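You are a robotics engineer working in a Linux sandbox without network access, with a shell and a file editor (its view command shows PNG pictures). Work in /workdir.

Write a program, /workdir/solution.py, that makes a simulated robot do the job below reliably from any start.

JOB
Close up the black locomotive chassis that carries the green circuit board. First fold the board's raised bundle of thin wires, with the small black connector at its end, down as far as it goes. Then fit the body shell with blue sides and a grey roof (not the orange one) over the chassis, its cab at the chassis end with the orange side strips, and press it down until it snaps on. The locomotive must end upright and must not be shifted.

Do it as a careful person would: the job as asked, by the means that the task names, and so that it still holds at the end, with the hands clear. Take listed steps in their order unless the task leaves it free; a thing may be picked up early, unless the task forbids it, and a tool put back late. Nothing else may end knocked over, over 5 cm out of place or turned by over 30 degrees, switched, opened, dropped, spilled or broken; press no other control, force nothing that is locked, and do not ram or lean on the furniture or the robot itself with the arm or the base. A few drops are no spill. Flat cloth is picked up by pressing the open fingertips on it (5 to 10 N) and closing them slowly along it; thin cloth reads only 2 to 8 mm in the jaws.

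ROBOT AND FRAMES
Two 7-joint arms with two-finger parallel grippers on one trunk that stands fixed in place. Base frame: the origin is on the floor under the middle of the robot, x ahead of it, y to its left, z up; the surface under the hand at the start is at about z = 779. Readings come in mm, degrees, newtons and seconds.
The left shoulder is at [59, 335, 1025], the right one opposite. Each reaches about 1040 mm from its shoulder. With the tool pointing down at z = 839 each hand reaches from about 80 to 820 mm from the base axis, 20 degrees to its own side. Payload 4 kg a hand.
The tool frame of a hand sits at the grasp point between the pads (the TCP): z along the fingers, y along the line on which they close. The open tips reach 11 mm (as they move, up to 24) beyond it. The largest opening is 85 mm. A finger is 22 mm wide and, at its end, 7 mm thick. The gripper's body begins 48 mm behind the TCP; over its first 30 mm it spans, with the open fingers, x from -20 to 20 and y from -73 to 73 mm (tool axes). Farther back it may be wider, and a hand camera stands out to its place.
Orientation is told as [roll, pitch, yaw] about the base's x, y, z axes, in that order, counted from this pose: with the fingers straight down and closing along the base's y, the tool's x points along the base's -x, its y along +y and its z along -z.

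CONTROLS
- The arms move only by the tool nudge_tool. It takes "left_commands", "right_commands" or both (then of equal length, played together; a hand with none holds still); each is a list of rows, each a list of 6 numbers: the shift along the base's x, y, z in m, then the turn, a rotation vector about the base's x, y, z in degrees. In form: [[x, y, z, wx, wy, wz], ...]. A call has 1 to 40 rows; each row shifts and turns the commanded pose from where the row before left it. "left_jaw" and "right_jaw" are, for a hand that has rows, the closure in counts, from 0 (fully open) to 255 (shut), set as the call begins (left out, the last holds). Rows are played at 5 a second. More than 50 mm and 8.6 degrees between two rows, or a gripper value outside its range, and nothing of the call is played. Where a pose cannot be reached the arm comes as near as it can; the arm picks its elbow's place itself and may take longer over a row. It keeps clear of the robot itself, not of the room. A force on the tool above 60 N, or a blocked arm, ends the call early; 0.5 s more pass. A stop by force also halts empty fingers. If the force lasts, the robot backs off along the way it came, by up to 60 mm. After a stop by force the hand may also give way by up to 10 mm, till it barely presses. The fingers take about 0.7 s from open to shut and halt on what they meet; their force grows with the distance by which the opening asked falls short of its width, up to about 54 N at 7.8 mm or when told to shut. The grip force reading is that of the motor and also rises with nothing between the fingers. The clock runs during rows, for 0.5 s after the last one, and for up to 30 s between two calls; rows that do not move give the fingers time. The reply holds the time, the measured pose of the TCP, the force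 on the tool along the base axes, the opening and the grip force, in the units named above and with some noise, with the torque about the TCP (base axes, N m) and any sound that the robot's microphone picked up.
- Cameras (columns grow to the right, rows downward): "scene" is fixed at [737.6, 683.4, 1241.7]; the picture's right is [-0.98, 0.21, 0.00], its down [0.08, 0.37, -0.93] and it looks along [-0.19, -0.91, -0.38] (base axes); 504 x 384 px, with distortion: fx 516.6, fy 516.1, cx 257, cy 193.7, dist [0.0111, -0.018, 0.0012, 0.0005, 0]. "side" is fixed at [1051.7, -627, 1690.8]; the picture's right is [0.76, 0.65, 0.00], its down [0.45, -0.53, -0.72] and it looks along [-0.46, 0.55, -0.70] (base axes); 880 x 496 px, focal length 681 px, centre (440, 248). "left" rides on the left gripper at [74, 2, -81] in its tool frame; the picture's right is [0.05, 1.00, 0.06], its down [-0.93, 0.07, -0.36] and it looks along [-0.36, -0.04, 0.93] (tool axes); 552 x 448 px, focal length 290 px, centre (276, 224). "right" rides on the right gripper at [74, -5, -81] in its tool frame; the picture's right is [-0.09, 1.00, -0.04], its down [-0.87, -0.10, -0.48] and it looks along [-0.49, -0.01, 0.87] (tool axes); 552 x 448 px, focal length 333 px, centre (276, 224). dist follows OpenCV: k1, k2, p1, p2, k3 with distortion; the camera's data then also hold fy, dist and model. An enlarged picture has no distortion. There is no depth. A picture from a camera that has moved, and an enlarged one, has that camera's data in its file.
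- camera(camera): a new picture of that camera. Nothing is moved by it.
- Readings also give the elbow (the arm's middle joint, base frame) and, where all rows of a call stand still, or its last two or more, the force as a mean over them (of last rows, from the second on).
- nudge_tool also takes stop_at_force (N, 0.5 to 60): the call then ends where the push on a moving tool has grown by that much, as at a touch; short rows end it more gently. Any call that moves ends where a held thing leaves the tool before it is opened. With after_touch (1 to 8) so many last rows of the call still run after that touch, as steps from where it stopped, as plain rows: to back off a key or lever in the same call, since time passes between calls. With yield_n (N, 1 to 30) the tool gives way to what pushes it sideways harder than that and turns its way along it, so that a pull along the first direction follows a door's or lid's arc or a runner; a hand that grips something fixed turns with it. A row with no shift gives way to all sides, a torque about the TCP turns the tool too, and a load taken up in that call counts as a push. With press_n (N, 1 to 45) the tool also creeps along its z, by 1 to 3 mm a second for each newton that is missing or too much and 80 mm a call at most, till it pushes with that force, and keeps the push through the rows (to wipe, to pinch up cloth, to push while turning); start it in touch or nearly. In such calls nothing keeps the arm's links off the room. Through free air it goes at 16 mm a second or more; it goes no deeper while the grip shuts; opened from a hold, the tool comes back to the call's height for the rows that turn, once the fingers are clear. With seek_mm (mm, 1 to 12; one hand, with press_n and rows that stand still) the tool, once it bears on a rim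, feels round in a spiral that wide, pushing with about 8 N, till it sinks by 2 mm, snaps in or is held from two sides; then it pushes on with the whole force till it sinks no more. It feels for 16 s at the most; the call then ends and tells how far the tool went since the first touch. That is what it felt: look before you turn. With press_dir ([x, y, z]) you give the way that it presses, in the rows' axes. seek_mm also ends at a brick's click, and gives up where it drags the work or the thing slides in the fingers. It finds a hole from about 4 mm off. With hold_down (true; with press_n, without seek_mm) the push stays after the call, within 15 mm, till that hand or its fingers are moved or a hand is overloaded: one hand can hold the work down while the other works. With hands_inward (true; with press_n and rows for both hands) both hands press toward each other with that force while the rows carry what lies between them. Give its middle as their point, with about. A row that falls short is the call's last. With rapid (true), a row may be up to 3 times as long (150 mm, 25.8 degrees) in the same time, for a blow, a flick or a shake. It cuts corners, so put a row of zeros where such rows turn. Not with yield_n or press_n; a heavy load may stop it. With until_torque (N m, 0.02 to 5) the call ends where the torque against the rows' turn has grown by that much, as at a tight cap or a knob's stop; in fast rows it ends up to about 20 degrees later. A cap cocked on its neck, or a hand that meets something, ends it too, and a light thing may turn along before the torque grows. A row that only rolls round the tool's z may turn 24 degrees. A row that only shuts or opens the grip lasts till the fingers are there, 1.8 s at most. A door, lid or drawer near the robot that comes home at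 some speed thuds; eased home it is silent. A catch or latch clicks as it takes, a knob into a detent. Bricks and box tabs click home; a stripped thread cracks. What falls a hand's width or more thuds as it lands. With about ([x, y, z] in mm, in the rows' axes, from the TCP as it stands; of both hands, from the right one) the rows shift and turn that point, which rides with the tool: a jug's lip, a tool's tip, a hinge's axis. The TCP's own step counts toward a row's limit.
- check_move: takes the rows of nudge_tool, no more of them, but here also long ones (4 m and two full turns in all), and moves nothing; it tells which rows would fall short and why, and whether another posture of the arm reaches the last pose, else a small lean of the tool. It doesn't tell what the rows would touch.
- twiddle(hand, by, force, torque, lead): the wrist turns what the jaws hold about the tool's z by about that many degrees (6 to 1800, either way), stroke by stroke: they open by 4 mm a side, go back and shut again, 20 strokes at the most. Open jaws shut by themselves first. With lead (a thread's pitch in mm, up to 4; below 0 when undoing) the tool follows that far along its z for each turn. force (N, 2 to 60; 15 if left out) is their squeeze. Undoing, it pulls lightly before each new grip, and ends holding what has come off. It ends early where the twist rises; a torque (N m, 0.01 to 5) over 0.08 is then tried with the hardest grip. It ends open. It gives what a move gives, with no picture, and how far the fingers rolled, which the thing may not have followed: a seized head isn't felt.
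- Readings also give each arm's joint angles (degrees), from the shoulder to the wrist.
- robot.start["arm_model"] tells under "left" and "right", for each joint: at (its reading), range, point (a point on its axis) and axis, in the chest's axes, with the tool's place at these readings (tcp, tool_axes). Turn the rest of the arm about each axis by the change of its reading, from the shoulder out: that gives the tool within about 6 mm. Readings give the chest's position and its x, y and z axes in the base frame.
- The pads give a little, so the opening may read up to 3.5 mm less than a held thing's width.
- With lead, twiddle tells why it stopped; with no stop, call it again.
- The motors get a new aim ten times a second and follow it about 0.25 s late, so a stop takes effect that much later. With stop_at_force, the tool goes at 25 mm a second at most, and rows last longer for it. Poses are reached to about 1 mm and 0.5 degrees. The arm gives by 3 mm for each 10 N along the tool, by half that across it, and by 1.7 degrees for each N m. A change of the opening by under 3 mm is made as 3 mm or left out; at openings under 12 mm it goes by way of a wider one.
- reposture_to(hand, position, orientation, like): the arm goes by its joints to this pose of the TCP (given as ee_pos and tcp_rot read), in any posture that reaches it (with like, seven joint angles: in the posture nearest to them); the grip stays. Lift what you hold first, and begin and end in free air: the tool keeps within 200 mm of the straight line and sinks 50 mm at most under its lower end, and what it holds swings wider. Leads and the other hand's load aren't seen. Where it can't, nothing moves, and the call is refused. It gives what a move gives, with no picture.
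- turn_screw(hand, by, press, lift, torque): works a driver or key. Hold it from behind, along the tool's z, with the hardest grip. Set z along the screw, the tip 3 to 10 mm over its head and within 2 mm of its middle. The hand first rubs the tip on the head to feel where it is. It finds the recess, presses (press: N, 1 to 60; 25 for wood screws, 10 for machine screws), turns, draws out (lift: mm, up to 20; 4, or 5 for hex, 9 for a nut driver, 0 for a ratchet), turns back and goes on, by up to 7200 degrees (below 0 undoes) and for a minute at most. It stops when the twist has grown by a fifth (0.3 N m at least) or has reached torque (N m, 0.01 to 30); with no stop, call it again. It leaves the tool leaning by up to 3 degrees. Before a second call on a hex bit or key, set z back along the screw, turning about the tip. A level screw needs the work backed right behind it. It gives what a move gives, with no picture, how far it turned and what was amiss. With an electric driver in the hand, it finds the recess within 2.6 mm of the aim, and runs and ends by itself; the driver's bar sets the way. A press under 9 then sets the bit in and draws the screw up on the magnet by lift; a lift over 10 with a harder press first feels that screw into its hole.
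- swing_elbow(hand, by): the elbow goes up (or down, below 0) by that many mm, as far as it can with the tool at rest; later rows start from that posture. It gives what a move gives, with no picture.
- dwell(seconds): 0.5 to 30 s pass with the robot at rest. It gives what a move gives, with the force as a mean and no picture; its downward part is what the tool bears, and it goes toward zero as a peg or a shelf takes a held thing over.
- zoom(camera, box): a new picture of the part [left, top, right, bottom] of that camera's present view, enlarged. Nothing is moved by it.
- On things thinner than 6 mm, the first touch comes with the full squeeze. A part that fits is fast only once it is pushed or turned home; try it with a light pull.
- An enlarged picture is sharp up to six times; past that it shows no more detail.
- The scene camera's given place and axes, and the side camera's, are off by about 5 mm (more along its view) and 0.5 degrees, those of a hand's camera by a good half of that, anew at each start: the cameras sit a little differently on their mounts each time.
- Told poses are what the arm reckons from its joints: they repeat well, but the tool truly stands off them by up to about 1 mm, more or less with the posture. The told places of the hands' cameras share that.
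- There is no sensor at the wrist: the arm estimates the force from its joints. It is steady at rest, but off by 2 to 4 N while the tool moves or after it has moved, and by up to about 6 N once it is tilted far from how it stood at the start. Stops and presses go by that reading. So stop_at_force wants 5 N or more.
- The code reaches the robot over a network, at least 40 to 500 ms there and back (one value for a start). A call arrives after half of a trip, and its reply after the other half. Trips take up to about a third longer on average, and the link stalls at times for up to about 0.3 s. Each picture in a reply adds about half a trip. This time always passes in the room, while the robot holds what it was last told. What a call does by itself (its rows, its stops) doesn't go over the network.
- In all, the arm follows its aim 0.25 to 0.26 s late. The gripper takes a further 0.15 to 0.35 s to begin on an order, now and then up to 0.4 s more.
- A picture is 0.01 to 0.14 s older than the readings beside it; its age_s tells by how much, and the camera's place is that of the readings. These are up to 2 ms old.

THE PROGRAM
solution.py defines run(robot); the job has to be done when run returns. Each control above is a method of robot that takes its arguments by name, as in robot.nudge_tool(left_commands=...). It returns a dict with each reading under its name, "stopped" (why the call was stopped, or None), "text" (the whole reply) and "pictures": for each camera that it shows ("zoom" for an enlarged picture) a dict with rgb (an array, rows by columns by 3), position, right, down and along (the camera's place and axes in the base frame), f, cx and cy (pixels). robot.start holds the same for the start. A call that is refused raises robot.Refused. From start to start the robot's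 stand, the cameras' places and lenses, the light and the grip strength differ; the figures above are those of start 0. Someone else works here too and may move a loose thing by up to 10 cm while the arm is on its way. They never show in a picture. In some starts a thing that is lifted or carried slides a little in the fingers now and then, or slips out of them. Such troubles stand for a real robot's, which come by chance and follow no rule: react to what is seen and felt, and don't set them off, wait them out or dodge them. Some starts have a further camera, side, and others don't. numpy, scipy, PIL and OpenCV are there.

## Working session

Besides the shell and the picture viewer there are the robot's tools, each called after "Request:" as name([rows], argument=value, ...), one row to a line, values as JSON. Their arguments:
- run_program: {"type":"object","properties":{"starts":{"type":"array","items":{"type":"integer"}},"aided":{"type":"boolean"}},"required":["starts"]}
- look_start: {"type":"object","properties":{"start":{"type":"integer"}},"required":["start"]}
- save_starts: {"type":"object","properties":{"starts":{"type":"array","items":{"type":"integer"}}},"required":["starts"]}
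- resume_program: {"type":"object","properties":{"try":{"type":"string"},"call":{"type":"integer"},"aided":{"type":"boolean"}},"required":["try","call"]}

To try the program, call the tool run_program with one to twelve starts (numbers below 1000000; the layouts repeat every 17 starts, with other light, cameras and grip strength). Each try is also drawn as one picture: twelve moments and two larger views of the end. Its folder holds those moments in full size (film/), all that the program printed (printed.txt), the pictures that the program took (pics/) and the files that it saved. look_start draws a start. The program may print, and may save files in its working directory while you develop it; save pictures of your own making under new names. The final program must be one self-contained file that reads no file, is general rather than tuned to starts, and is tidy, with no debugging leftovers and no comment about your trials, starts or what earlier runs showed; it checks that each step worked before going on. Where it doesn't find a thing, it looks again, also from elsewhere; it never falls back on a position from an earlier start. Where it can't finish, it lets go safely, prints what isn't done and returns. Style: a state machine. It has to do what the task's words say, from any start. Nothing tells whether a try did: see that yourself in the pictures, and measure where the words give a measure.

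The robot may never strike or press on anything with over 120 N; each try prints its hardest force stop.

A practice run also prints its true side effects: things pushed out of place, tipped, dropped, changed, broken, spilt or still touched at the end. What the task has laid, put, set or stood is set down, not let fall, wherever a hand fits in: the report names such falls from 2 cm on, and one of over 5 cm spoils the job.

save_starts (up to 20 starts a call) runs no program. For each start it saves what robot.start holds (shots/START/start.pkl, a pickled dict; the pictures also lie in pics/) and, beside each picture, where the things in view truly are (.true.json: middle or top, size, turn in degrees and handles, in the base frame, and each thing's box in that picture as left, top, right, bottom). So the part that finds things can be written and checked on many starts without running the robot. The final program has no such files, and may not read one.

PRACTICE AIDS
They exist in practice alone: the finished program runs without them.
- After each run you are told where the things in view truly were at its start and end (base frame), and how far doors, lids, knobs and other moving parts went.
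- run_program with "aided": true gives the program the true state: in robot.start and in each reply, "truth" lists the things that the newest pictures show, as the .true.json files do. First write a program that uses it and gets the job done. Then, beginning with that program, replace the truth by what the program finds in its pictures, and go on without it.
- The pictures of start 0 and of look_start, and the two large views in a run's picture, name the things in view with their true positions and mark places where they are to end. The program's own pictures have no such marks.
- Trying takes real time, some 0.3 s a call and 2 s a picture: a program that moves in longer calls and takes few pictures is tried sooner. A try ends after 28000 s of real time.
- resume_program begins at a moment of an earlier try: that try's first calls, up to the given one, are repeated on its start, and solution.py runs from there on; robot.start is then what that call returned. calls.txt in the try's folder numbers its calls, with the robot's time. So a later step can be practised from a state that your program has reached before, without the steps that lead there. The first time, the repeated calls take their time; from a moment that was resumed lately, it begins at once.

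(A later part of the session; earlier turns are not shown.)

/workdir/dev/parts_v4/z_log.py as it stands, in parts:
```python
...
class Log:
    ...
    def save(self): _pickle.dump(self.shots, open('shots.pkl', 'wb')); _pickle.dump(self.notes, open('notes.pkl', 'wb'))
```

Request:
run_program(starts=[3998,3999,4000,4001,4002,4003,4004,4005,4006,4007,4008,4009], aided=false)

```text
start 3998: the program ran to its end; ended at 154 s after 116 calls; force stops 0; side effects: none; picture: runs/050_start3998/film.png
truly, at the start (base frame, mm): wire harness middle [661.0, 68.0, 853.0], turned to -40.0 degrees (shut -100.0, open 0.0); locomotive chassis middle [669.0, 17.0, 822.0], turned -79.0 degrees; harness socket middle [659.0, 80.0, 859.0], turned to -25.0 degrees (shut -25.0, open 90.0); front truck leading wheelset middle [653.0, 98.0, 804.0], turned to -0.0 degrees (shut 0.0, open 360.0); front truck swivel middle [656.0, 83.0, 813.0], turned to -0.0 degrees (shut 0.0, open 9.0); front truck middle [655.0, 85.0, 810.0], turned to -0.0 degrees (shut 0.0, open 4.0); roller stand middle [653.0, 98.0, 792.0], turned -79.0 degrees; five-pin plug middle [693.0, 70.0, 841.0], turned -62.0 degrees; blue spare shell middle [474.0, -39.0, 800.0], turned -96.0 degrees; steel probe middle [570.0, -6.0, 785.0], turned -70.0 degrees; sound decoder middle [668.0, 20.0, 842.0], turned -79.0 degrees; track cleaning block middle [662.0, 386.0, 793.0], turned -97.0 degrees; roller stand middle [659.0, 68.0, 792.0], turned -79.0 degrees; motor flywheel middle [668.0, 22.0, 827.0], turned to 0.0 degrees (shut 0.0, open 360.0); rear lamp lead middle [723.0, 56.0, 845.0]; speaker lead middle [728.0, 55.0, 847.0]
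truly, at the end (base frame, mm): wire harness middle [661.0, 66.0, 843.0], turned to -99.4 degrees (shut -100.0, open 0.0); locomotive chassis middle [669.0, 17.0, 822.0], turned -79.0 degrees; harness socket middle [660.0, 78.0, 836.0], turned to -23.9 degrees (shut -25.0, open 90.0); front truck swivel middle [656.0, 83.0, 813.0], turned to 0.2 degrees (shut 0.0, open 9.0); front truck leading wheelset middle [653.0, 98.0, 804.0], turned to 0.3 degrees (shut 0.0, open 360.0); front truck middle [656.0, 85.0, 810.0], turned to -0.0 degrees (shut 0.0, open 4.0); five-pin plug middle [693.0, 70.0, 840.0], turned -63.0 degrees; sound decoder middle [668.0, 20.0, 842.0], turned -79.0 degrees; blue spare shell middle [668.0, 18.0, 838.0], turned -79.0 degrees; steel probe middle [570.0, -6.0, 785.0], turned -70.0 degrees; roller stand middle [653.0, 98.0, 792.0], turned -79.0 degrees; motor flywheel middle [668.0, 22.0, 827.0], turned to 4.3 degrees (shut 0.0, open 360.0); kitchen scale middle [354.0, -648.0, 792.0], turned -93.0 degrees; roller stand middle [659.0, 68.0, 792.0], turned -79.0 degrees; rear lamp lead middle [723.0, 56.0, 845.0]; speaker lead middle [729.0, 55.0, 847.0]
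truly, parts that move: wire harness turns from -100 (shut) to 0 (open) degrees: -40 at the start, -100.1 to -40 on the way, -99.4 at the end; harness socket turns from -25 (shut) to 90 (open) degrees: -25 at the start, -26 to -23.3 on the way, -23.9 at the end; front truck leading wheelset turns from 0 (shut) to 360 (open) degrees: -0 at the start, -0 to 0.3 on the way, 0.3 at the end; front truck swivel turns from 0 (shut) to 9 (open) degrees: -0 at the start, -0 to 0.2 on the way, 0.2 at the end; front truck turns from 0 (shut) to 4 (open) degrees: -0 at the start, -0.1 to -0 on the way, -0 at the end; motor flywheel turns from 0 (shut) to 360 (open) degrees: 0 at the start, 0 to 4.3 on the way, 4.3 at the end; rear truck swivel turns from 0 (shut) to 9 (open) degrees: -0 at the start, -0 to 0.2 on the way, 0.2 at the end; orange motor lead turns from 0 (shut) to 40 (open) degrees: 0 at the start, 0 to 0 on the way, 0 at the end

start 3999: the program ran to its end; ended at 169 s after 112 calls; force stops 0; side effects: none; picture: runs/050_start3999/film.png
truly, at the start (base frame, mm): wire harness middle [637.0, 147.0, 852.0], turned to -40.0 degrees (shut -100.0, open 0.0); locomotive chassis middle [652.0, 98.0, 821.0], turned -71.0 degrees; blue spare shell middle [463.0, 10.0, 799.0], turned -88.0 degrees; harness socket middle [634.0, 159.0, 858.0], turned to -25.0 degrees (shut -25.0, open 90.0); track cleaning block middle [622.0, 425.0, 791.0], turned -13.0 degrees; steel probe middle [580.0, 130.0, 784.0], turned -59.0 degrees; front truck middle [630.0, 164.0, 808.0], turned to -0.0 degrees (shut 0.0, open 4.0); five-pin plug middle [669.0, 153.0, 840.0], turned -54.0 degrees; red track feeder middle [524.0, 536.0, 791.0]; headlight lead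 middle [693.0, 166.0, 850.0]; roller stand middle [626.0, 176.0, 791.0], turned -71.0 degrees; black track feeder middle [538.0, 539.0, 792.0]; sound decoder middle [651.0, 101.0, 841.0], turned -71.0 degrees; rear lamp lead middle [700.0, 144.0, 844.0]; roller stand middle [635.0, 147.0, 791.0], turned -71.0 degrees; motor flywheel middle [650.0, 103.0, 826.0], turned to 0.0 degrees (shut 0.0, open 360.0)
truly, at the end (base frame, mm): wire harness middle [638.0, 144.0, 842.0], turned to -99.3 degrees (shut -100.0, open 0.0); locomotive chassis middle [652.0, 97.0, 821.0], turned -71.0 degrees; harness socket middle [635.0, 156.0, 835.0], turned to -24.3 degrees (shut -25.0, open 90.0); sound decoder middle [651.0, 100.0, 841.0], turned -71.0 degrees; five-pin plug middle [669.0, 153.0, 839.0], turned -55.0 degrees; blue spare shell middle [651.0, 98.0, 837.0], turned -72.0 degrees; steel probe middle [580.0, 130.0, 784.0], turned -59.0 degrees; front truck middle [630.0, 163.0, 808.0], turned to -0.0 degrees (shut 0.0, open 4.0); headlight lead middle [693.0, 166.0, 849.0]; motor flywheel middle [650.0, 102.0, 826.0], turned to 1.4 degrees (shut 0.0, open 360.0); rear lamp lead middle [701.0, 144.0, 844.0]; roller stand middle [626.0, 175.0, 791.0], turned -72.0 degrees; speaker lead middle [706.0, 143.0, 846.0]; locomotive shell middle [709.0, 149.0, 846.0], turned -73.0 degrees; roller stand middle [636.0, 146.0, 791.0], turned -72.0 degrees; kitchen scale middle [428.0, -603.0, 790.0], turned -85.0 degrees
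truly, parts that move: wire harness turns from -100 (shut) to 0 (open) degrees: -40 at the start, -99.3 to -40 on the way, -99.3 at the end; harness socket turns from -25 (shut) to 90 (open) degrees: -25 at the start, -25 to -24.3 on the way, -24.3 at the end; front truck turns from 0 (shut) to 4 (open) degrees: -0 at the start, -0.1 to 0.1 on the way, -0 at the end; motor flywheel turns from 0 (shut) to 360 (open) degrees: 0 at the start, 0 to 1.5 on the way, 1.4 at the end; rear truck turns from 0 (shut) to 4 (open) degrees: 0 at the start, -0.1 to 0.1 on the way, 0 at the end; rear truck leading wheelset turns from 0 (shut) to 360 (open) degrees: 0 at the start, 0 to 0.1 on the way, 0.1 at the end; rear coupler turns from 0 (shut) to 18 (open) degrees: 0 at the start, 0 to 0 on the way, 0 at the end; front truck swivel turns from 0 (shut) to 9 (open) degrees: -0 at the start, -0 to -0 on the way, 0 at the end

start 4000: the program ran to its end; ended at 173 s after 110 calls; force stops 0; side effects: none; picture: runs/050_start4000/film.png
truly, at the start (base frame, mm): wire harness middle [748.0, 67.0, 849.0], turned to -40.0 degrees (shut -100.0, open 0.0); locomotive chassis middle [756.0, 17.0, 818.0], turned -79.0 degrees; blue spare shell middle [549.0, -44.0, 796.0], turned -75.0 degrees; steel probe middle [645.0, -2.0, 781.0], turned -70.0 degrees; harness socket middle [746.0, 80.0, 855.0], turned to -25.0 degrees (shut -25.0, open 90.0); front truck middle [743.0, 85.0, 805.0], turned to -0.0 degrees (shut 0.0, open 4.0); sound decoder middle [755.0, 20.0, 838.0], turned -79.0 degrees
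truly, at the end (base frame, mm): wire harness middle [749.0, 66.0, 838.0], turned to -103.1 degrees (shut -100.0, open 0.0); locomotive chassis middle [756.0, 18.0, 818.0], turned -79.0 degrees; kitchen scale middle [437.0, -646.0, 787.0], turned -93.0 degrees; steel probe middle [645.0, -2.0, 781.0], turned -70.0 degrees; harness socket middle [747.0, 78.0, 831.0], turned to -12.9 degrees (shut -25.0, open 90.0); kitchen scale tare button middle [348.0, -697.0, 797.0], slid to -0.0 (shut 0.0, open 2.0); front truck middle [743.0, 86.0, 805.0], turned to -0.0 degrees (shut 0.0, open 4.0); sound decoder middle [755.0, 20.0, 838.0], turned -79.0 degrees; roller stand middle [741.0, 98.0, 787.0], turned -80.0 degrees; five-pin plug middle [780.0, 69.0, 836.0], turned -62.0 degrees; blue spare shell middle [756.0, 19.0, 833.0], turned -80.0 degrees; motor flywheel middle [755.0, 23.0, 822.0], turned to 0.0 degrees (shut 0.0, open 360.0)
truly, parts that move: wire harness turns from -100 (shut) to 0 (open) degrees: -40 at the start, -103.1 to -40 on the way, -103.1 at the end; harness socket turns from -25 (shut) to 90 (open) degrees: -25 at the start, -32.2 to -12.9 on the way, -12.9 at the end; front truck turns from 0 (shut) to 4 (open) degrees: -0 at the start, -0 to -0 on the way, -0 at the end; motor flywheel turns from 0 (shut) to 360 (open) degrees: 0 at the start, 0 to 0 on the way, 0 at the end; rear truck turns from 0 (shut) to 4 (open) degrees: 0 at the start, 0 to 0 on the way, 0 at the end; orange motor lead turns from 0 (shut) to 40 (open) degrees: 0 at the start, 0 to 0 on the way, -0 at the end; front truck swivel turns from 0 (shut) to 9 (open) degrees: -0 at the start, -0 to -0 on the way, 0 at the end; front truck leading wheelset turns from 0 (shut)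 to 360 (open) degrees: -0 at the start, -0 to -0 on the way, -0 at the end

start 4001: the program ran to its end; ended at 171 s after 109 calls; force stops 0; side effects: none; picture: runs/050_start4001/film.png
truly, at the start (base frame, mm): wire harness middle [807.0, 66.0, 850.0], turned to -40.0 degrees (shut -100.0, open 0.0); locomotive chassis middle [821.0, 17.0, 820.0], turned -71.0 degrees; blue spare shell middle [626.0, -77.0, 798.0], turned -56.0 degrees
truly, at the end (base frame, mm): wire harness middle [808.0, 64.0, 841.0], turned to -99.3 degrees (shut -100.0, open 0.0); locomotive chassis middle [822.0, 17.0, 820.0], turned -71.0 degrees; harness socket middle [804.0, 76.0, 833.0], turned to -24.1 degrees (shut -25.0, open 90.0)
truly, parts that move: wire harness turns from -100 (shut) to 0 (open) degrees: -40 at the start, -99.3 to -40 on the way, -99.3 at the end; harness socket turns from -25 (shut) to 90 (open) degrees: -25 at the start, -25.1 to -24.1 on the way, -24.1 at the end; front truck swivel turns from 0 (shut) to 9 (open) degrees: -0 at the start, -0.1 to 0.1 on the way, -0.1 at the end; motor flywheel turns from 0 (shut) to 360 (open) degrees: 0 at the start, 0 to 0.1 on the way, 0.1 at the end; front truck turns from 0 (shut) to 4 (open) degrees: -0 at the start, -0 to -0 on the way, -0 at the end; rear truck swivel turns from 0 (shut) to 9 (open) degrees: -0 at the start, -0.1 to 0.1 on the way, -0.1 at the end; orange motor lead turns from 0 (shut) to 40 (open) degrees: 0 at the start, 0 to 0 on the way, 0 at the end; front truck leading wheelset turns from 0 (shut) to 360 (open) degrees: -0 at the start, -0 to -0 on the way, 0 at the end

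start 4002: the program ran to its end; ended at 266 s after 148 calls; force stops 0; side effects: none; picture: runs/050_start4002/film.png
truly, at the start (base frame, mm): wire harness middle [605.0, 82.0, 857.0], turned to -40.0 degrees (shut -100.0, open 0.0); locomotive chassis middle [614.0, 32.0, 826.0], turned -77.0 degrees; harness socket middle [603.0, 95.0, 863.0], turned to -25.0 degrees (shut -25.0, open 90.0); blue spare shell middle [424.0, -44.0, 804.0], turned -85.0 degrees; steel probe middle [541.0, 76.0, 789.0], turned -72.0 degrees; front truck middle [599.0, 100.0, 813.0], turned to -0.0 degrees (shut 0.0, open 4.0); five-pin plug middle [637.0, 85.0, 844.0], turned -60.0 degrees; sound decoder middle [614.0, 35.0, 846.0], turned -77.0 degrees; roller stand middle [597.0, 113.0, 795.0], turned -77.0 degrees; motor flywheel middle [613.0, 37.0, 830.0], turned to 0.0 degrees (shut 0.0, open 360.0); roller stand middle [603.0, 83.0, 795.0], turned -77.0 degrees; rear lamp lead middle [667.0, 73.0, 849.0]; speaker lead middle [673.0, 72.0, 851.0]; locomotive shell middle [676.0, 77.0, 850.0], turned -79.0 degrees; wedge foam cradle middle [665.0, 75.0, 812.0]; rear truck swivel middle [628.0, -28.0, 817.0], turned to -0.0 degrees (shut 0.0, open 9.0)
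truly, at the end (base frame, mm): wire harness middle [606.0, 81.0, 847.0], turned to -99.1 degrees (shut -100.0, open 0.0); locomotive chassis middle [615.0, 33.0, 826.0], turned -77.0 degrees; harness socket middle [604.0, 93.0, 839.0], turned to -24.8 degrees (shut -25.0, open 90.0); five-pin plug middle [637.0, 85.0, 844.0], turned -60.0 degrees; front truck middle [600.0, 100.0, 813.0], turned to -0.0 degrees (shut 0.0, open 4.0); steel probe middle [541.0, 76.0, 789.0], turned -72.0 degrees; sound decoder middle [614.0, 35.0, 846.0], turned -77.0 degrees; blue spare shell middle [615.0, 34.0, 841.0], turned -77.0 degrees; roller stand middle [597.0, 113.0, 795.0], turned -78.0 degrees; rear lamp lead middle [667.0, 73.0, 849.0]; motor flywheel middle [614.0, 38.0, 830.0], turned to 0.7 degrees (shut 0.0, open 360.0); speaker lead middle [673.0, 72.0, 851.0]; locomotive shell middle [676.0, 77.0, 850.0], turned -79.0 degrees; roller stand middle [603.0, 83.0, 795.0], turned -78.0 degrees; wedge foam cradle middle [665.0, 75.0, 812.0]; kitchen scale middle [319.0, -642.0, 795.0], turned -91.0 degrees
truly, parts that move: wire harness turns from -100 (shut) to 0 (open) degrees: -40 at the start, -99.3 to -40 on the way, -99.1 at the end; harness socket turns from -25 (shut) to 90 (open) degrees: -25 at the start, -31.4 to -24.8 on the way, -24.8 at the end; front truck turns from 0 (shut) to 4 (open) degrees: -0 at the start, -0 to 0.1 on the way, -0 at the end; motor flywheel turns from 0 (shut) to 360 (open) degrees: 0 at the start, 0 to 0.7 on the way, 0.7 at the end; rear truck swivel turns from 0 (shut) to 9 (open) degrees: -0 at the start, -0.2 to -0 on the way, -0.1 at the end; rear truck turns from 0 (shut) to 4 (open) degrees: 0 at the start, 0 to 0.1 on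 the way, 0 at the end; front truck swivel turns from 0 (shut) to 9 (open) degrees: -0 at the start, -0 to -0 on the way, 0 at the end; orange motor lead turns from 0 (shut) to 40 (open) degrees: 0 at the start, 0 to 0 on the way, 0 at the end
A move of the left hand ended early: stopped in row 5 (left hand): the held thing left the tool; the commanded pose is now the measured one

start 4003: the program ran to its end; ended at 195 s after 119 calls; force stops 0; side effects: none; picture: runs/050_start4003/film.png
truly, at the start (base frame, mm): wire harness middle [788.0, 41.0, 854.0], turned to -40.0 degrees (shut -100.0, open 0.0); locomotive chassis middle [796.0, -9.0, 824.0], turned -78.0 degrees; blue spare shell middle [599.0, -74.0, 802.0], turned -71.0 degrees; red track feeder middle [722.0, 441.0, 793.0]; black track feeder middle [737.0, 443.0, 794.0]; harness socket middle [786.0, 54.0, 861.0], turned to -25.0 degrees (shut -25.0, open 90.0); steel probe middle [709.0, -3.0, 786.0], turned -103.0 degrees; track cleaning block middle [821.0, 308.0, 794.0], turned -67.0 degrees; front truck middle [782.0, 59.0, 811.0], turned to -0.0 degrees (shut 0.0, open 4.0); throttle speed knob middle [754.0, 546.0, 839.0], turned to 0.0 degrees (shut 0.0, open 270.0); roller stand middle [786.0, 42.0, 793.0], turned -78.0 degrees; five-pin plug middle [820.0, 44.0, 842.0], turned -61.0 degrees
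truly, at the end (base frame, mm): locomotive chassis middle [796.0, -9.0, 824.0], turned -79.0 degrees; kitchen scale middle [489.0, -678.0, 793.0], turned -92.0 degrees; steel probe middle [709.0, -3.0, 786.0], turned -103.0 degrees; harness socket middle [787.0, 51.0, 837.0], turned to -26.0 degrees (shut -25.0, open 90.0); front truck middle [783.0, 59.0, 811.0], turned to -0.0 degrees (shut 0.0, open 4.0)
truly, parts that move: wire harness turns from -100 (shut) to 0 (open) degrees: -40 at the start, -98.9 to -40 on the way, -98.8 at the end; harness socket turns from -25 (shut) to 90 (open) degrees: -25 at the start, -41.5 to -25 on the way, -26 at the end; front truck turns from 0 (shut) to 4 (open) degrees: -0 at the start, -0.1 to -0 on the way, -0 at the end; throttle speed knob turns from 0 (shut) to 270 (open) degrees: 0 at the start, 0 to 0 on the way, 0 at the end; motor flywheel turns from 0 (shut) to 360 (open) degrees: 0 at the start, 0 to 2.7 on the way, 2.7 at the end; rear truck turns from 0 (shut) to 4 (open) degrees: 0 at the start, -0.1 to 0 on the way, 0 at the end; orange motor lead turns from 0 (shut) to 40 (open) degrees: 0 at the start, 0 to 0 on the way, 0 at the end; front truck swivel turns from 0 (shut) to 9 (open) degrees: -0 at the start, -0 to 0.1 on the way, 0.1 at the end

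start 4004: the program ran to its end; ended at 145 s after 104 calls; force stops 0; side effects: none; picture: runs/050_start4004/film.png
truly, at the start (base frame, mm): wire harness middle [603.0, 107.0, 849.0], turned to -40.0 degrees (shut -100.0, open 0.0); locomotive chassis middle [613.0, 57.0, 819.0], turned -77.0 degrees; harness socket middle [601.0, 120.0, 856.0], turned to -25.0 degrees (shut -25.0, open 90.0); blue spare shell middle [431.0, -20.0, 796.0], turned -64.0 degrees; front truck swivel middle [598.0, 122.0, 809.0], turned to -0.0 degrees (shut 0.0, open 9.0); front truck middle [597.0, 125.0, 806.0], turned to -0.0 degrees (shut 0.0, open 4.0); steel probe middle [545.0, 96.0, 781.0], turned -68.0 degrees; five-pin plug middle [635.0, 111.0, 837.0], turned -60.0 degrees; roller stand middle [594.0, 137.0, 788.0], turned -77.0 degrees; track cleaning block middle [583.0, 450.0, 789.0], turned -88.0 degrees; sound decoder middle [612.0, 60.0, 838.0], turned -77.0 degrees; roller stand middle [601.0, 108.0, 788.0], turned -77.0 degrees; locomotive shell middle [674.0, 103.0, 843.0], turned -78.0 degrees; motor flywheel middle [612.0, 62.0, 823.0], turned to 0.0 degrees (shut 0.0, open 360.0); rear coupler middle [638.0, -47.0, 806.0], turned to 0.0 degrees (shut 0.0, open 18.0); red track feeder middle [525.0, 505.0, 788.0]
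truly, at the end (base frame, mm): wire harness middle [604.0, 106.0, 840.0], turned to -98.9 degrees (shut -100.0, open 0.0); locomotive chassis middle [613.0, 57.0, 819.0], turned -77.0 degrees; harness socket middle [601.0, 118.0, 832.0], turned to -25.3 degrees (shut -25.0, open 90.0); five-pin plug middle [635.0, 111.0, 836.0], turned -61.0 degrees; front truck swivel middle [598.0, 122.0, 809.0], turned to 0.1 degrees (shut 0.0, open 9.0); sound decoder middle [612.0, 60.0, 838.0], turned -77.0 degrees; front truck middle [597.0, 125.0, 806.0], turned to -0.0 degrees (shut 0.0, open 4.0); blue spare shell middle [613.0, 58.0, 834.0], turned -77.0 degrees; steel probe middle [545.0, 96.0, 781.0], turned -68.0 degrees; motor flywheel middle [612.0, 62.0, 823.0], turned to 0.0 degrees (shut 0.0, open 360.0); speaker lead middle [672.0, 98.0, 843.0]; roller stand middle [594.0, 137.0, 788.0], turned -77.0 degrees; locomotive shell middle [675.0, 103.0, 843.0], turned -78.0 degrees; roller stand middle [601.0, 108.0, 788.0], turned -77.0 degrees; wedge foam cradle middle [664.0, 101.0, 804.0]; kitchen scale middle [327.0, -621.0, 788.0], turned -90.0 degrees
truly, parts that move: wire harness turns from -100 (shut) to 0 (open) degrees: -40 at the start, -99.5 to -40 on the way, -98.9 at the end; harness socket turns from -25 (shut) to 90 (open) degrees: -25 at the start, -34.1 to -24.7 on the way, -25.3 at the end; front truck swivel turns from 0 (shut) to 9 (open) degrees: -0 at the start, -0 to 0.1 on the way, 0.1 at the end; front truck turns from 0 (shut) to 4 (open) degrees: -0 at the start, -0 to -0 on the way, -0 at the end; motor flywheel turns from 0 (shut) to 360 (open) degrees: 0 at the start, 0 to 0 on the way, 0 at the end; rear coupler turns from 0 (shut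) to 18 (open) degrees: 0 at the start, 0 to 0 on the way, -0 at the end; rear truck swivel turns from 0 (shut) to 9 (open) degrees: -0 at the start, -0.1 to 0.1 on the way, 0.1 at the end; rear truck turns from 0 (shut) to 4 (open) degrees: 0 at the start, 0 to 0.1 on the way, 0 at the end

start 4005: the program ran to its end; ended at 148 s after 104 calls; force stops 0; side effects: none; picture: runs/050_start4005/film.png
truly, at the start (base frame, mm): wire harness middle [645.0, 125.0, 845.0], turned to -40.0 degrees (shut -100.0, open 0.0); locomotive chassis middle [658.0, 75.0, 814.0], turned -74.0 degrees; harness socket middle [642.0, 137.0, 851.0], turned to -25.0 degrees (shut -25.0, open 90.0); track cleaning block middle [606.0, 432.0, 785.0], turned -56.0 degrees; blue spare shell middle [461.0, -17.0, 792.0], turned -61.0 degrees; red track feeder middle [546.0, 517.0, 784.0]; black track feeder middle [560.0, 520.0, 785.0]; front truck middle [638.0, 142.0, 802.0], turned to -0.0 degrees (shut 0.0, open 4.0); roller stand middle [635.0, 154.0, 784.0], turned -74.0 degrees; five-pin plug middle [677.0, 130.0, 833.0], turned -56.0 degrees; headlight lead middle [701.0, 141.0, 843.0]; roller stand middle [643.0, 125.0, 784.0], turned -74.0 degrees; sound decoder middle [657.0, 78.0, 834.0], turned -74.0 degrees; rear lamp lead middle [708.0, 120.0, 837.0]; motor flywheel middle [656.0, 80.0, 819.0], turned to 0.0 degrees (shut 0.0, open 360.0); speaker lead middle [714.0, 118.0, 839.0]
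truly, at the end (base frame, mm): locomotive chassis middle [658.0, 75.0, 814.0], turned -74.0 degrees; five-pin plug middle [677.0, 130.0, 832.0], turned -57.0 degrees; sound decoder middle [657.0, 78.0, 834.0], turned -74.0 degrees; front truck middle [638.0, 142.0, 802.0], turned to -0.0 degrees (shut 0.0, open 4.0); blue spare shell middle [658.0, 76.0, 830.0], turned -73.0 degrees; headlight lead middle [701.0, 141.0, 843.0]; motor flywheel middle [657.0, 80.0, 819.0], turned to 0.0 degrees (shut 0.0, open 360.0); roller stand middle [635.0, 154.0, 784.0], turned -74.0 degrees; rear lamp lead middle [708.0, 119.0, 837.0]; speaker lead middle [714.0, 118.0, 839.0]; locomotive shell middle [717.0, 124.0, 839.0], turned -75.0 degrees; roller stand middle [643.0, 125.0, 784.0], turned -74.0 degrees; kitchen scale middle [409.0, -617.0, 784.0], turned -87.0 degrees; steel probe middle [598.0, 23.0, 777.0], turned -88.0 degrees; wedge foam cradle middle [705.0, 121.0, 800.0]; kitchen scale tare button middle [326.0, -677.0, 794.0], slid to -0.0 (shut 0.0, open 2.0)
truly, parts that move: wire harness turns from -100 (shut) to 0 (open) degrees: -40 at the start, -100 to -40 on the way, -100 at the end; harness socket turns from -25 (shut) to 90 (open) degrees: -25 at the start, -37.2 to -21.9 on the way, -21.9 at the end; front truck turns from 0 (shut) to 4 (open) degrees: -0 at the start, -0 to -0 on the way, -0 at the end; motor flywheel turns from 0 (shut) to 360 (open) degrees: 0 at the start, 0 to 0 on the way, 0 at the end; rear truck swivel turns from 0 (shut) to 9 (open) degrees: -0 at the start, -0 to -0 on the way, 0 at the end; rear truck turns from 0 (shut) to 4 (open) degrees: 0 at the start, 0 to 0 on the way, 0 at the end; front truck swivel turns from 0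 (shut) to 9 (open) degrees: -0 at the start, -0 to -0 on the way, 0 at the end; orange motor lead turns from 0 (shut) to 40 (open) degrees: 0 at the start, 0 to 0 on the way, 0 at the end

start 4006: the program ran to its end; ended at 192 s after 109 calls; force stops 0; side effects: none; picture: runs/050_start4006/film.png
truly, at the start (base frame, mm): wire harness middle [661.0, 134.0, 841.0], turned to -40.0 degrees (shut -100.0, open 0.0); locomotive chassis middle [676.0, 85.0, 810.0], turned -71.0 degrees; blue spare shell middle [495.0, -18.0, 788.0], turned -81.0 degrees; harness socket middle [658.0, 146.0, 847.0], turned to -25.0 degrees (shut -25.0, open 90.0); steel probe middle [563.0, 96.0, 773.0], turned -86.0 degrees; front truck middle [653.0, 151.0, 797.0], turned to -0.0 degrees (shut 0.0, open 4.0); sound decoder middle [675.0, 88.0, 830.0], turned -71.0 degrees; five-pin plug middle [693.0, 140.0, 829.0], turned -54.0 degrees; roller stand middle [649.0, 163.0, 780.0], turned -71.0 degrees; motor flywheel middle [674.0, 90.0, 815.0], turned to 0.0 degrees (shut 0.0, open 360.0); headlight lead middle [716.0, 153.0, 839.0]; roller stand middle [659.0, 134.0, 780.0], turned -71.0 degrees; rear lamp lead middle [724.0, 131.0, 833.0]; speaker lead middle [730.0, 130.0, 835.0]; locomotive shell middle [733.0, 136.0, 835.0], turned -73.0 degrees; rear coupler middle [710.0, -16.0, 798.0], turned to 0.0 degrees (shut 0.0, open 18.0)
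truly, at the end (base frame, mm): wire harness middle [662.0, 132.0, 831.0], turned to -100.3 degrees (shut -100.0, open 0.0); locomotive chassis middle [676.0, 85.0, 810.0], turned -71.0 degrees; harness socket middle [659.0, 143.0, 823.0], turned to -21.0 degrees (shut -25.0, open 90.0); steel probe middle [563.0, 96.0, 773.0], turned -86.0 degrees; five-pin plug middle [693.0, 140.0, 828.0], turned -55.0 degrees; sound decoder middle [675.0, 87.0, 830.0], turned -71.0 degrees; front truck middle [654.0, 151.0, 797.0], turned to -0.0 degrees (shut 0.0, open 4.0); blue spare shell middle [676.0, 86.0, 826.0], turned -71.0 degrees; headlight lead middle [717.0, 153.0, 839.0]; motor flywheel middle [674.0, 90.0, 815.0], turned to 10.2 degrees (shut 0.0, open 360.0); roller stand middle [650.0, 162.0, 780.0], turned -71.0 degrees; rear lamp lead middle [724.0, 131.0, 833.0]; speaker lead middle [730.0, 130.0, 835.0]; roller stand middle [660.0, 134.0, 780.0], turned -71.0 degrees; locomotive shell middle [733.0, 136.0, 835.0], turned -73.0 degrees; kitchen scale middle [452.0, -616.0, 779.0], turned -85.0 degrees
truly, parts that move: wire harness turns from -100 (shut) to 0 (open) degrees: -40 at the start, -100.3 to -40 on the way, -100.3 at the end; harness socket turns from -25 (shut) to 90 (open) degrees: -25 at the start, -25.1 to -21 on the way, -21 at the end; front truck turns from 0 (shut) to 4 (open) degrees: -0 at the start, -0.1 to 0.1 on the way, -0 at the end; motor flywheel turns from 0 (shut) to 360 (open) degrees: 0 at the start, 0 to 10.9 on the way, 10.2 at the end; rear coupler turns from 0 (shut) to 18 (open) degrees: 0 at the start, 0 to 0 on the way, 0 at the end; kitchen scale tare button slides from 0 (shut) to 2 (open) mm: -0 at the start, -0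 to -0 on the way, -0 at the end; rear truck swivel turns from 0 (shut) to 9 (open) degrees: -0 at the start, -0 to 0.1 on the way, 0 at the end; rear truck turns from 0 (shut) to 4 (open) degrees: 0 at the start, -0.1 to 0.1 on the way, 0 at the end

start 4007: the program ran to its end; ended at 159 s after 104 calls; force stops 0; side effects: none; picture: runs/050_start4007/film.png
truly, at the start (base frame, mm): wire harness middle [641.0, 219.0, 844.0], turned to -40.0 degrees (shut -100.0, open 0.0); locomotive chassis middle [656.0, 171.0, 813.0], turned -70.0 degrees; harness socket middle [637.0, 232.0, 850.0], turned to -25.0 degrees (shut -25.0, open 90.0); track cleaning block middle [621.0, 520.0, 783.0], turned -65.0 degrees; blue spare shell middle [479.0, 83.0, 791.0], turned -66.0 degrees; front truck swivel middle [634.0, 234.0, 804.0], turned to -0.0 degrees (shut 0.0, open 9.0); front truck middle [633.0, 236.0, 800.0], turned to -0.0 degrees (shut 0.0, open 4.0); red track feeder middle [519.0, 606.0, 783.0]; roller stand middle [629.0, 248.0, 783.0], turned -70.0 degrees; black track feeder middle [534.0, 609.0, 784.0]; five-pin plug middle [672.0, 226.0, 832.0], turned -53.0 degrees; headlight lead middle [696.0, 239.0, 842.0]; rear coupler middle [692.0, 70.0, 801.0], turned to 0.0 degrees (shut 0.0, open 18.0); roller stand middle [639.0, 219.0, 783.0], turned -70.0 degrees; rear lamp lead middle [704.0, 218.0, 836.0]; sound decoder middle [655.0, 173.0, 833.0], turned -70.0 degrees
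truly, at the end (base frame, mm): wire harness middle [642.0, 218.0, 834.0], turned to -100.3 degrees (shut -100.0, open 0.0); locomotive chassis middle [657.0, 171.0, 813.0], turned -70.0 degrees; harness socket middle [638.0, 229.0, 826.0], turned to -21.3 degrees (shut -25.0, open 90.0); sound decoder middle [656.0, 174.0, 833.0], turned -70.0 degrees; blue spare shell middle [656.0, 172.0, 829.0], turned -70.0 degrees; steel probe middle [537.0, 140.0, 776.0], turned -50.0 degrees; five-pin plug middle [672.0, 226.0, 831.0], turned -54.0 degrees; motor flywheel middle [655.0, 176.0, 818.0], turned to -0.0 degrees (shut 0.0, open 360.0); front truck middle [633.0, 236.0, 800.0], turned to -0.0 degrees (shut 0.0, open 4.0); rear lamp lead middle [704.0, 218.0, 836.0]; kitchen scale middle [447.0, -535.0, 782.0], turned -84.0 degrees; speaker lead middle [710.0, 217.0, 838.0]; kitchen scale tare button middle [368.0, -599.0, 793.0], slid to -0.0 (shut 0.0, open 2.0); locomotive shell middle [713.0, 223.0, 838.0], turned -71.0 degrees; roller stand middle [629.0, 248.0, 783.0], turned -70.0 degrees; roller stand middle [639.0, 220.0, 783.0], turned -70.0 degrees
truly, parts that move: wire harness turns from -100 (shut) to 0 (open) degrees: -40 at the start, -100.3 to -40 on the way, -100.3 at the end; harness socket turns from -25 (shut) to 90 (open) degrees: -25 at the start, -25.2 to -21.3 on the way, -21.3 at the end; front truck swivel turns from 0 (shut) to 9 (open) degrees: -0 at the start, -0.1 to 0.1 on the way, 0.1 at the end; front truck turns from 0 (shut) to 4 (open) degrees: -0 at the start, -0 to 0.1 on the way, -0 at the end; rear coupler turns from 0 (shut) to 18 (open) degrees: 0 at the start, 0 to 0 on the way, 0 at the end; motor flywheel turns from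 0 (shut) to 360 (open) degrees: 0 at the start, 0 to 0 on the way, -0 at the end; rear truck swivel turns from 0 (shut) to 9 (open) degrees: -0 at the start, -0 to -0 on the way, 0 at the end; rear truck turns from 0 (shut) to 4 (open) degrees: 0 at the start, 0 to 0.1 on the way, 0 at the end

start 4008: the program ran to its end; ended at 202 s after 114 calls; force stops 0; side effects: none; picture: runs/050_start4008/film.png
truly, at the start (base frame, mm): wire harness middle [647.0, 190.0, 842.0], turned to -40.0 degrees (shut -100.0, open 0.0); locomotive chassis middle [663.0, 141.0, 811.0], turned -70.0 degrees; blue spare shell middle [488.0, 39.0, 789.0], turned -50.0 degrees; rear coupler middle [700.0, 41.0, 799.0], turned to 0.0 degrees (shut 0.0, open 18.0); harness socket middle [643.0, 202.0, 848.0], turned to -25.0 degrees (shut -25.0, open 90.0); rear truck middle [685.0, 81.0, 798.0], turned to 0.0 degrees (shut 0.0, open 4.0); roller stand middle [690.0, 69.0, 781.0], turned -70.0 degrees; sound decoder middle [662.0, 144.0, 831.0], turned -70.0 degrees; steel probe middle [551.0, 112.0, 774.0], turned -93.0 degrees; front truck middle [639.0, 206.0, 799.0], turned to -0.0 degrees (shut 0.0, open 4.0); roller stand middle [679.0, 98.0, 781.0], turned -70.0 degrees; five-pin plug middle [678.0, 197.0, 830.0], turned -52.0 degrees; motor flywheel middle [661.0, 146.0, 816.0], turned to 0.0 degrees (shut 0.0, open 360.0); headlight lead middle [702.0, 211.0, 840.0]; dusting brush middle [815.0, -194.0, 776.0], turned -12.0 degrees; roller stand middle [634.0, 218.0, 781.0], turned -70.0 degrees
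truly, at the end (base frame, mm): wire harness middle [647.0, 188.0, 832.0], turned to -99.4 degrees (shut -100.0, open 0.0); locomotive chassis middle [663.0, 142.0, 811.0], turned -69.0 degrees; harness socket middle [643.0, 200.0, 825.0], turned to -23.7 degrees (shut -25.0, open 90.0); sound decoder middle [662.0, 144.0, 831.0], turned -69.0 degrees; blue spare shell middle [662.0, 143.0, 827.0], turned -69.0 degrees; steel probe middle [551.0, 112.0, 774.0], turned -93.0 degrees; five-pin plug middle [679.0, 197.0, 829.0], turned -53.0 degrees; front truck middle [638.0, 207.0, 799.0], turned to -0.0 degrees (shut 0.0, open 4.0); motor flywheel middle [661.0, 146.0, 816.0], turned to -5.2 degrees (shut 0.0, open 360.0); headlight lead middle [702.0, 211.0, 840.0]; roller stand middle [634.0, 219.0, 781.0], turned -70.0 degrees; speaker lead middle [716.0, 189.0, 836.0]; locomotive shell middle [719.0, 194.0, 836.0], turned -71.0 degrees; roller stand middle [645.0, 190.0, 781.0], turned -70.0 degrees; kitchen scale middle [463.0, -567.0, 781.0], turned -83.0 degrees; kitchen scale tare button middle [385.0, -632.0, 791.0], slid to -0.0 (shut 0.0, open 2.0)
truly, parts that move: wire harness turns from -100 (shut) to 0 (open) degrees: -40 at the start, -99.8 to -40 on the way, -99.4 at the end; rear coupler turns from 0 (shut) to 18 (open) degrees: 0 at the start, 0 to 0 on the way, -0 at the end; harness socket turns from -25 (shut) to 90 (open) degrees: -25 at the start, -28.7 to -23.7 on the way, -23.7 at the end; rear truck turns from 0 (shut) to 4 (open) degrees: 0 at the start, -0.2 to 0.1 on the way, 0 at the end; front truck turns from 0 (shut) to 4 (open) degrees: -0 at the start, -0.2 to 0.1 on the way, -0 at the end; motor flywheel turns from 0 (shut)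 to 360 (open) degrees: 0 at the start, -5.2 to 1.2 on the way, -5.2 at the end; rear truck swivel turns from 0 (shut) to 9 (open) degrees: -0 at the start, -0 to -0 on the way, 0 at the end; orange motor lead turns from 0 (shut) to 40 (open) degrees: 0 at the start, 0 to 0 on the way, -0 at the end

start 4009: the program ran to its end; ended at 197 s after 116 calls; force stops 0; side effects: none; picture: runs/050_start4009/film.png
truly, at the start (base frame, mm): wire harness middle [721.0, 26.0, 855.0], turned to -40.0 degrees (shut -100.0, open 0.0); locomotive chassis middle [726.0, -25.0, 824.0], turned -83.0 degrees; blue spare shell middle [525.0, -70.0, 802.0], turned -66.0 degrees; harness socket middle [720.0, 39.0, 861.0], turned to -25.0 degrees (shut -25.0, open 90.0); steel probe middle [635.0, 1.0, 787.0], turned -116.0 degrees; front truck leading wheelset middle [716.0, 56.0, 806.0], turned to -0.0 degrees (shut 0.0, open 360.0); front truck swivel middle [718.0, 41.0, 815.0], turned to -0.0 degrees (shut 0.0, open 9.0); front truck middle [717.0, 44.0, 811.0], turned to -0.0 degrees (shut 0.0, open 4.0); roller stand middle [716.0, 56.0, 794.0], turned -83.0 degrees; five-pin plug middle [754.0, 25.0, 843.0], turned -66.0 degrees; sound decoder middle [725.0, -22.0, 844.0], turned -83.0 degrees; roller stand middle [719.0, 26.0, 794.0], turned -83.0 degrees; headlight lead middle [779.0, 33.0, 853.0]; motor flywheel middle [725.0, -20.0, 829.0], turned to 0.0 degrees (shut 0.0, open 360.0); rear lamp lead middle [782.0, 10.0, 847.0]; speaker lead middle [788.0, 8.0, 849.0]
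truly, at the end (base frame, mm): wire harness middle [722.0, 24.0, 845.0], turned to -99.0 degrees (shut -100.0, open 0.0); locomotive chassis middle [726.0, -25.0, 824.0], turned -83.0 degrees; kitchen scale middle [365.0, -667.0, 793.0], turned -97.0 degrees; harness socket middle [721.0, 36.0, 838.0], turned to -25.0 degrees (shut -25.0, open 90.0); steel probe middle [635.0, 1.0, 787.0], turned -116.0 degrees; front truck leading wheelset middle [716.0, 57.0, 806.0], turned to -0.1 degrees (shut 0.0, open 360.0); front truck swivel middle [718.0, 42.0, 815.0], turned to 0.1 degrees (shut 0.0, open 9.0); front truck middle [718.0, 44.0, 811.0], turned to -0.0 degrees (shut 0.0, open 4.0); roller stand middle [716.0, 57.0, 794.0], turned -83.0 degrees; kitchen scale tare button middle [273.0, -712.0, 804.0], slid to -0.0 (shut 0.0, open 2.0); five-pin plug middle [754.0, 26.0, 842.0], turned -67.0 degrees; sound decoder middle [725.0, -22.0, 844.0], turned -83.0 degrees; blue spare shell middle [726.0, -24.0, 840.0], turned -83.0 degrees; motor flywheel middle [725.0, -20.0, 829.0], turned to -1.2 degrees (shut 0.0, open 360.0); roller stand middle [720.0, 26.0, 794.0], turned -83.0 degrees; red track feeder middle [688.0, 430.0, 794.0]
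truly, parts that move: wire harness turns from -100 (shut) to 0 (open) degrees: -40 at the start, -99.2 to -40 on the way, -99 at the end; harness socket turns from -25 (shut) to 90 (open) degrees: -25 at the start, -34.3 to -25 on the way, -25 at the end; front truck leading wheelset turns from 0 (shut) to 360 (open) degrees: -0 at the start, -0.1 to 0.1 on the way, -0.1 at the end; front truck swivel turns from 0 (shut) to 9 (open) degrees: -0 at the start, -0.1 to 0.1 on the way, 0.1 at the end; front truck turns from 0 (shut) to 4 (open) degrees: -0 at the start, -0.1 to -0 on the way, -0 at the end; motor flywheel turns from 0 (shut) to 360 (open) degrees: 0 at the start, -1.2 to 0.8 on the way, -1.2 at the end; orange motor lead turns from 0 (shut) to 40 (open) degrees: 0 at the start, 0 to 0 on the way, 0 at the end; front truck trailing wheelset turns from 0 (shut) to 360 (open) degrees: -0 at the start, -0.1 to -0 on the way, -0.1 at the end
```

```bash
cd /workdir && for d in runs/050_start*; do echo "$d: $(cat $d/printed.txt | cut -c1-110)"; done; python3 -c "
from PIL import Image
import glob
W,H=400,325
S=Image.new('RGB',(3*W,3*H))
for r,s in enumerate((4001,4003,4002)):
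    fs=sorted(glob.glob('runs/050_start%d/pics/*_zoom.png'%s))[-4:-1]
    for i,f in enumerate(fs):
        im=Image.open(f).convert('RGB'); im.thumbnail((W,H)); S.paste(im,(i*W,r*H))
S.save('/tmp/check_050.png')
"; md5sum solution.py runs/050_start4009/solution.py
```

```text
runs/050_start3998: 
runs/050_start3999: 
runs/050_start4000: 
runs/050_start4001: 
runs/050_start4002: A move of the left hand ended early: stopped in row 5 (left hand): the held thing left the tool; the commanded
runs/050_start4003: 
runs/050_start4004: 
runs/050_start4005: 
runs/050_start4006: 
runs/050_start4007: 
runs/050_start4008: 
runs/050_start4009: 
119f8fc021a023df73b2b29557e82b57  solution.py
119f8fc021a023df73b2b29557e82b57  runs/050_start4009/solution.py
```

View /tmp/check_050.png

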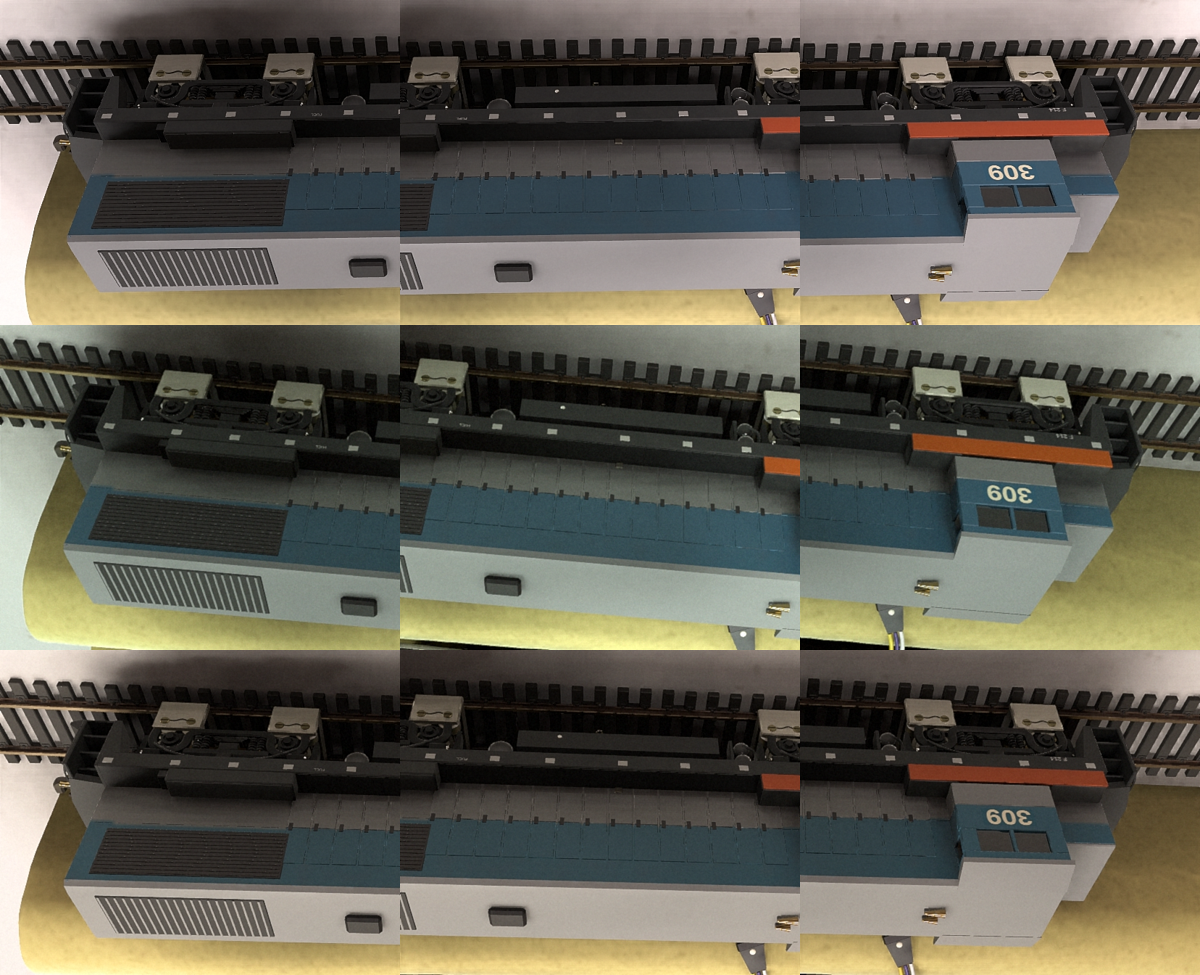

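View /workdir/runs/050_start4002/film.png

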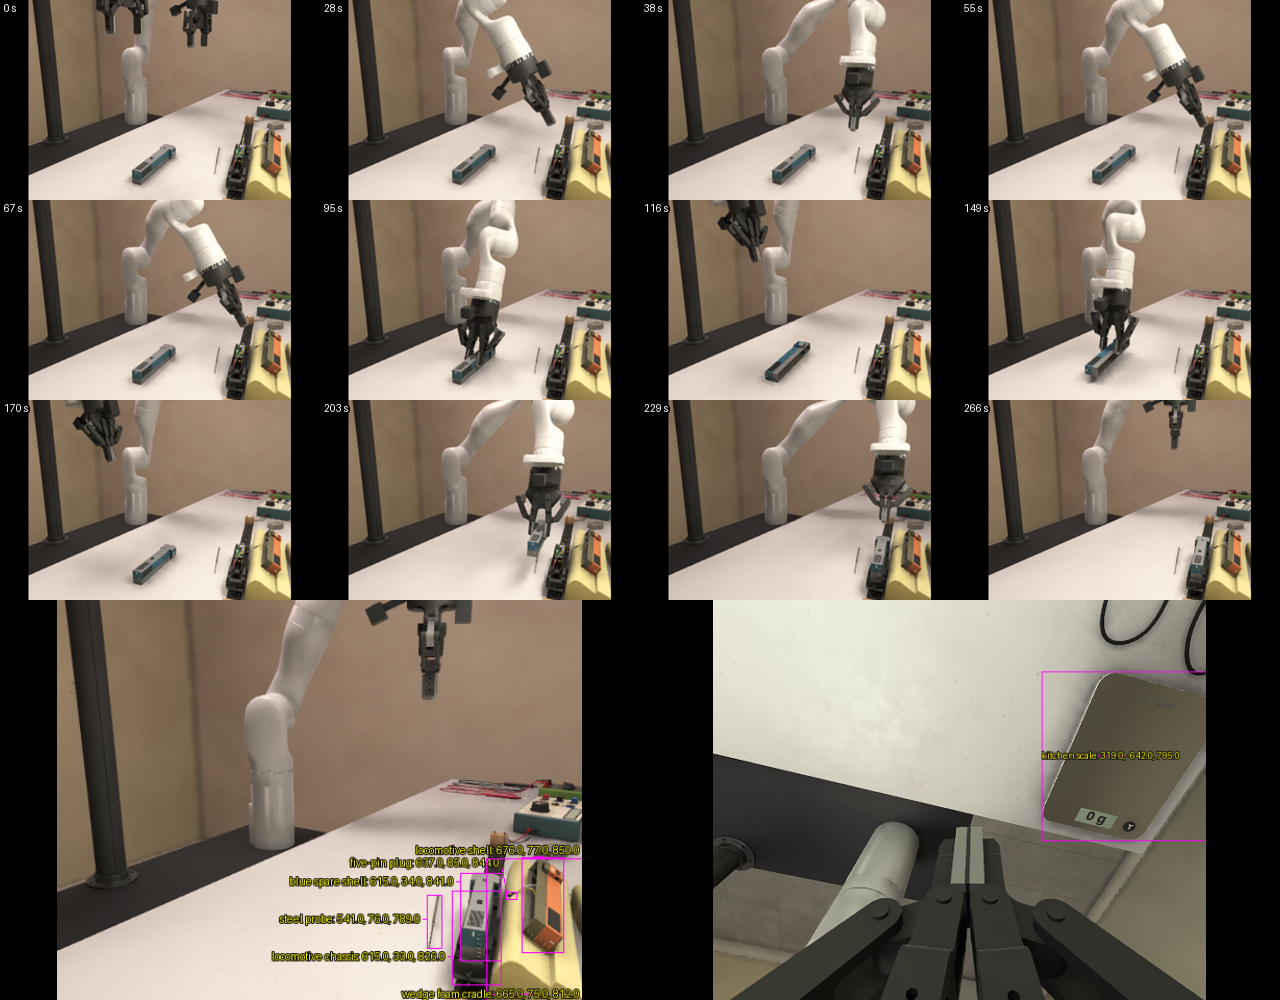

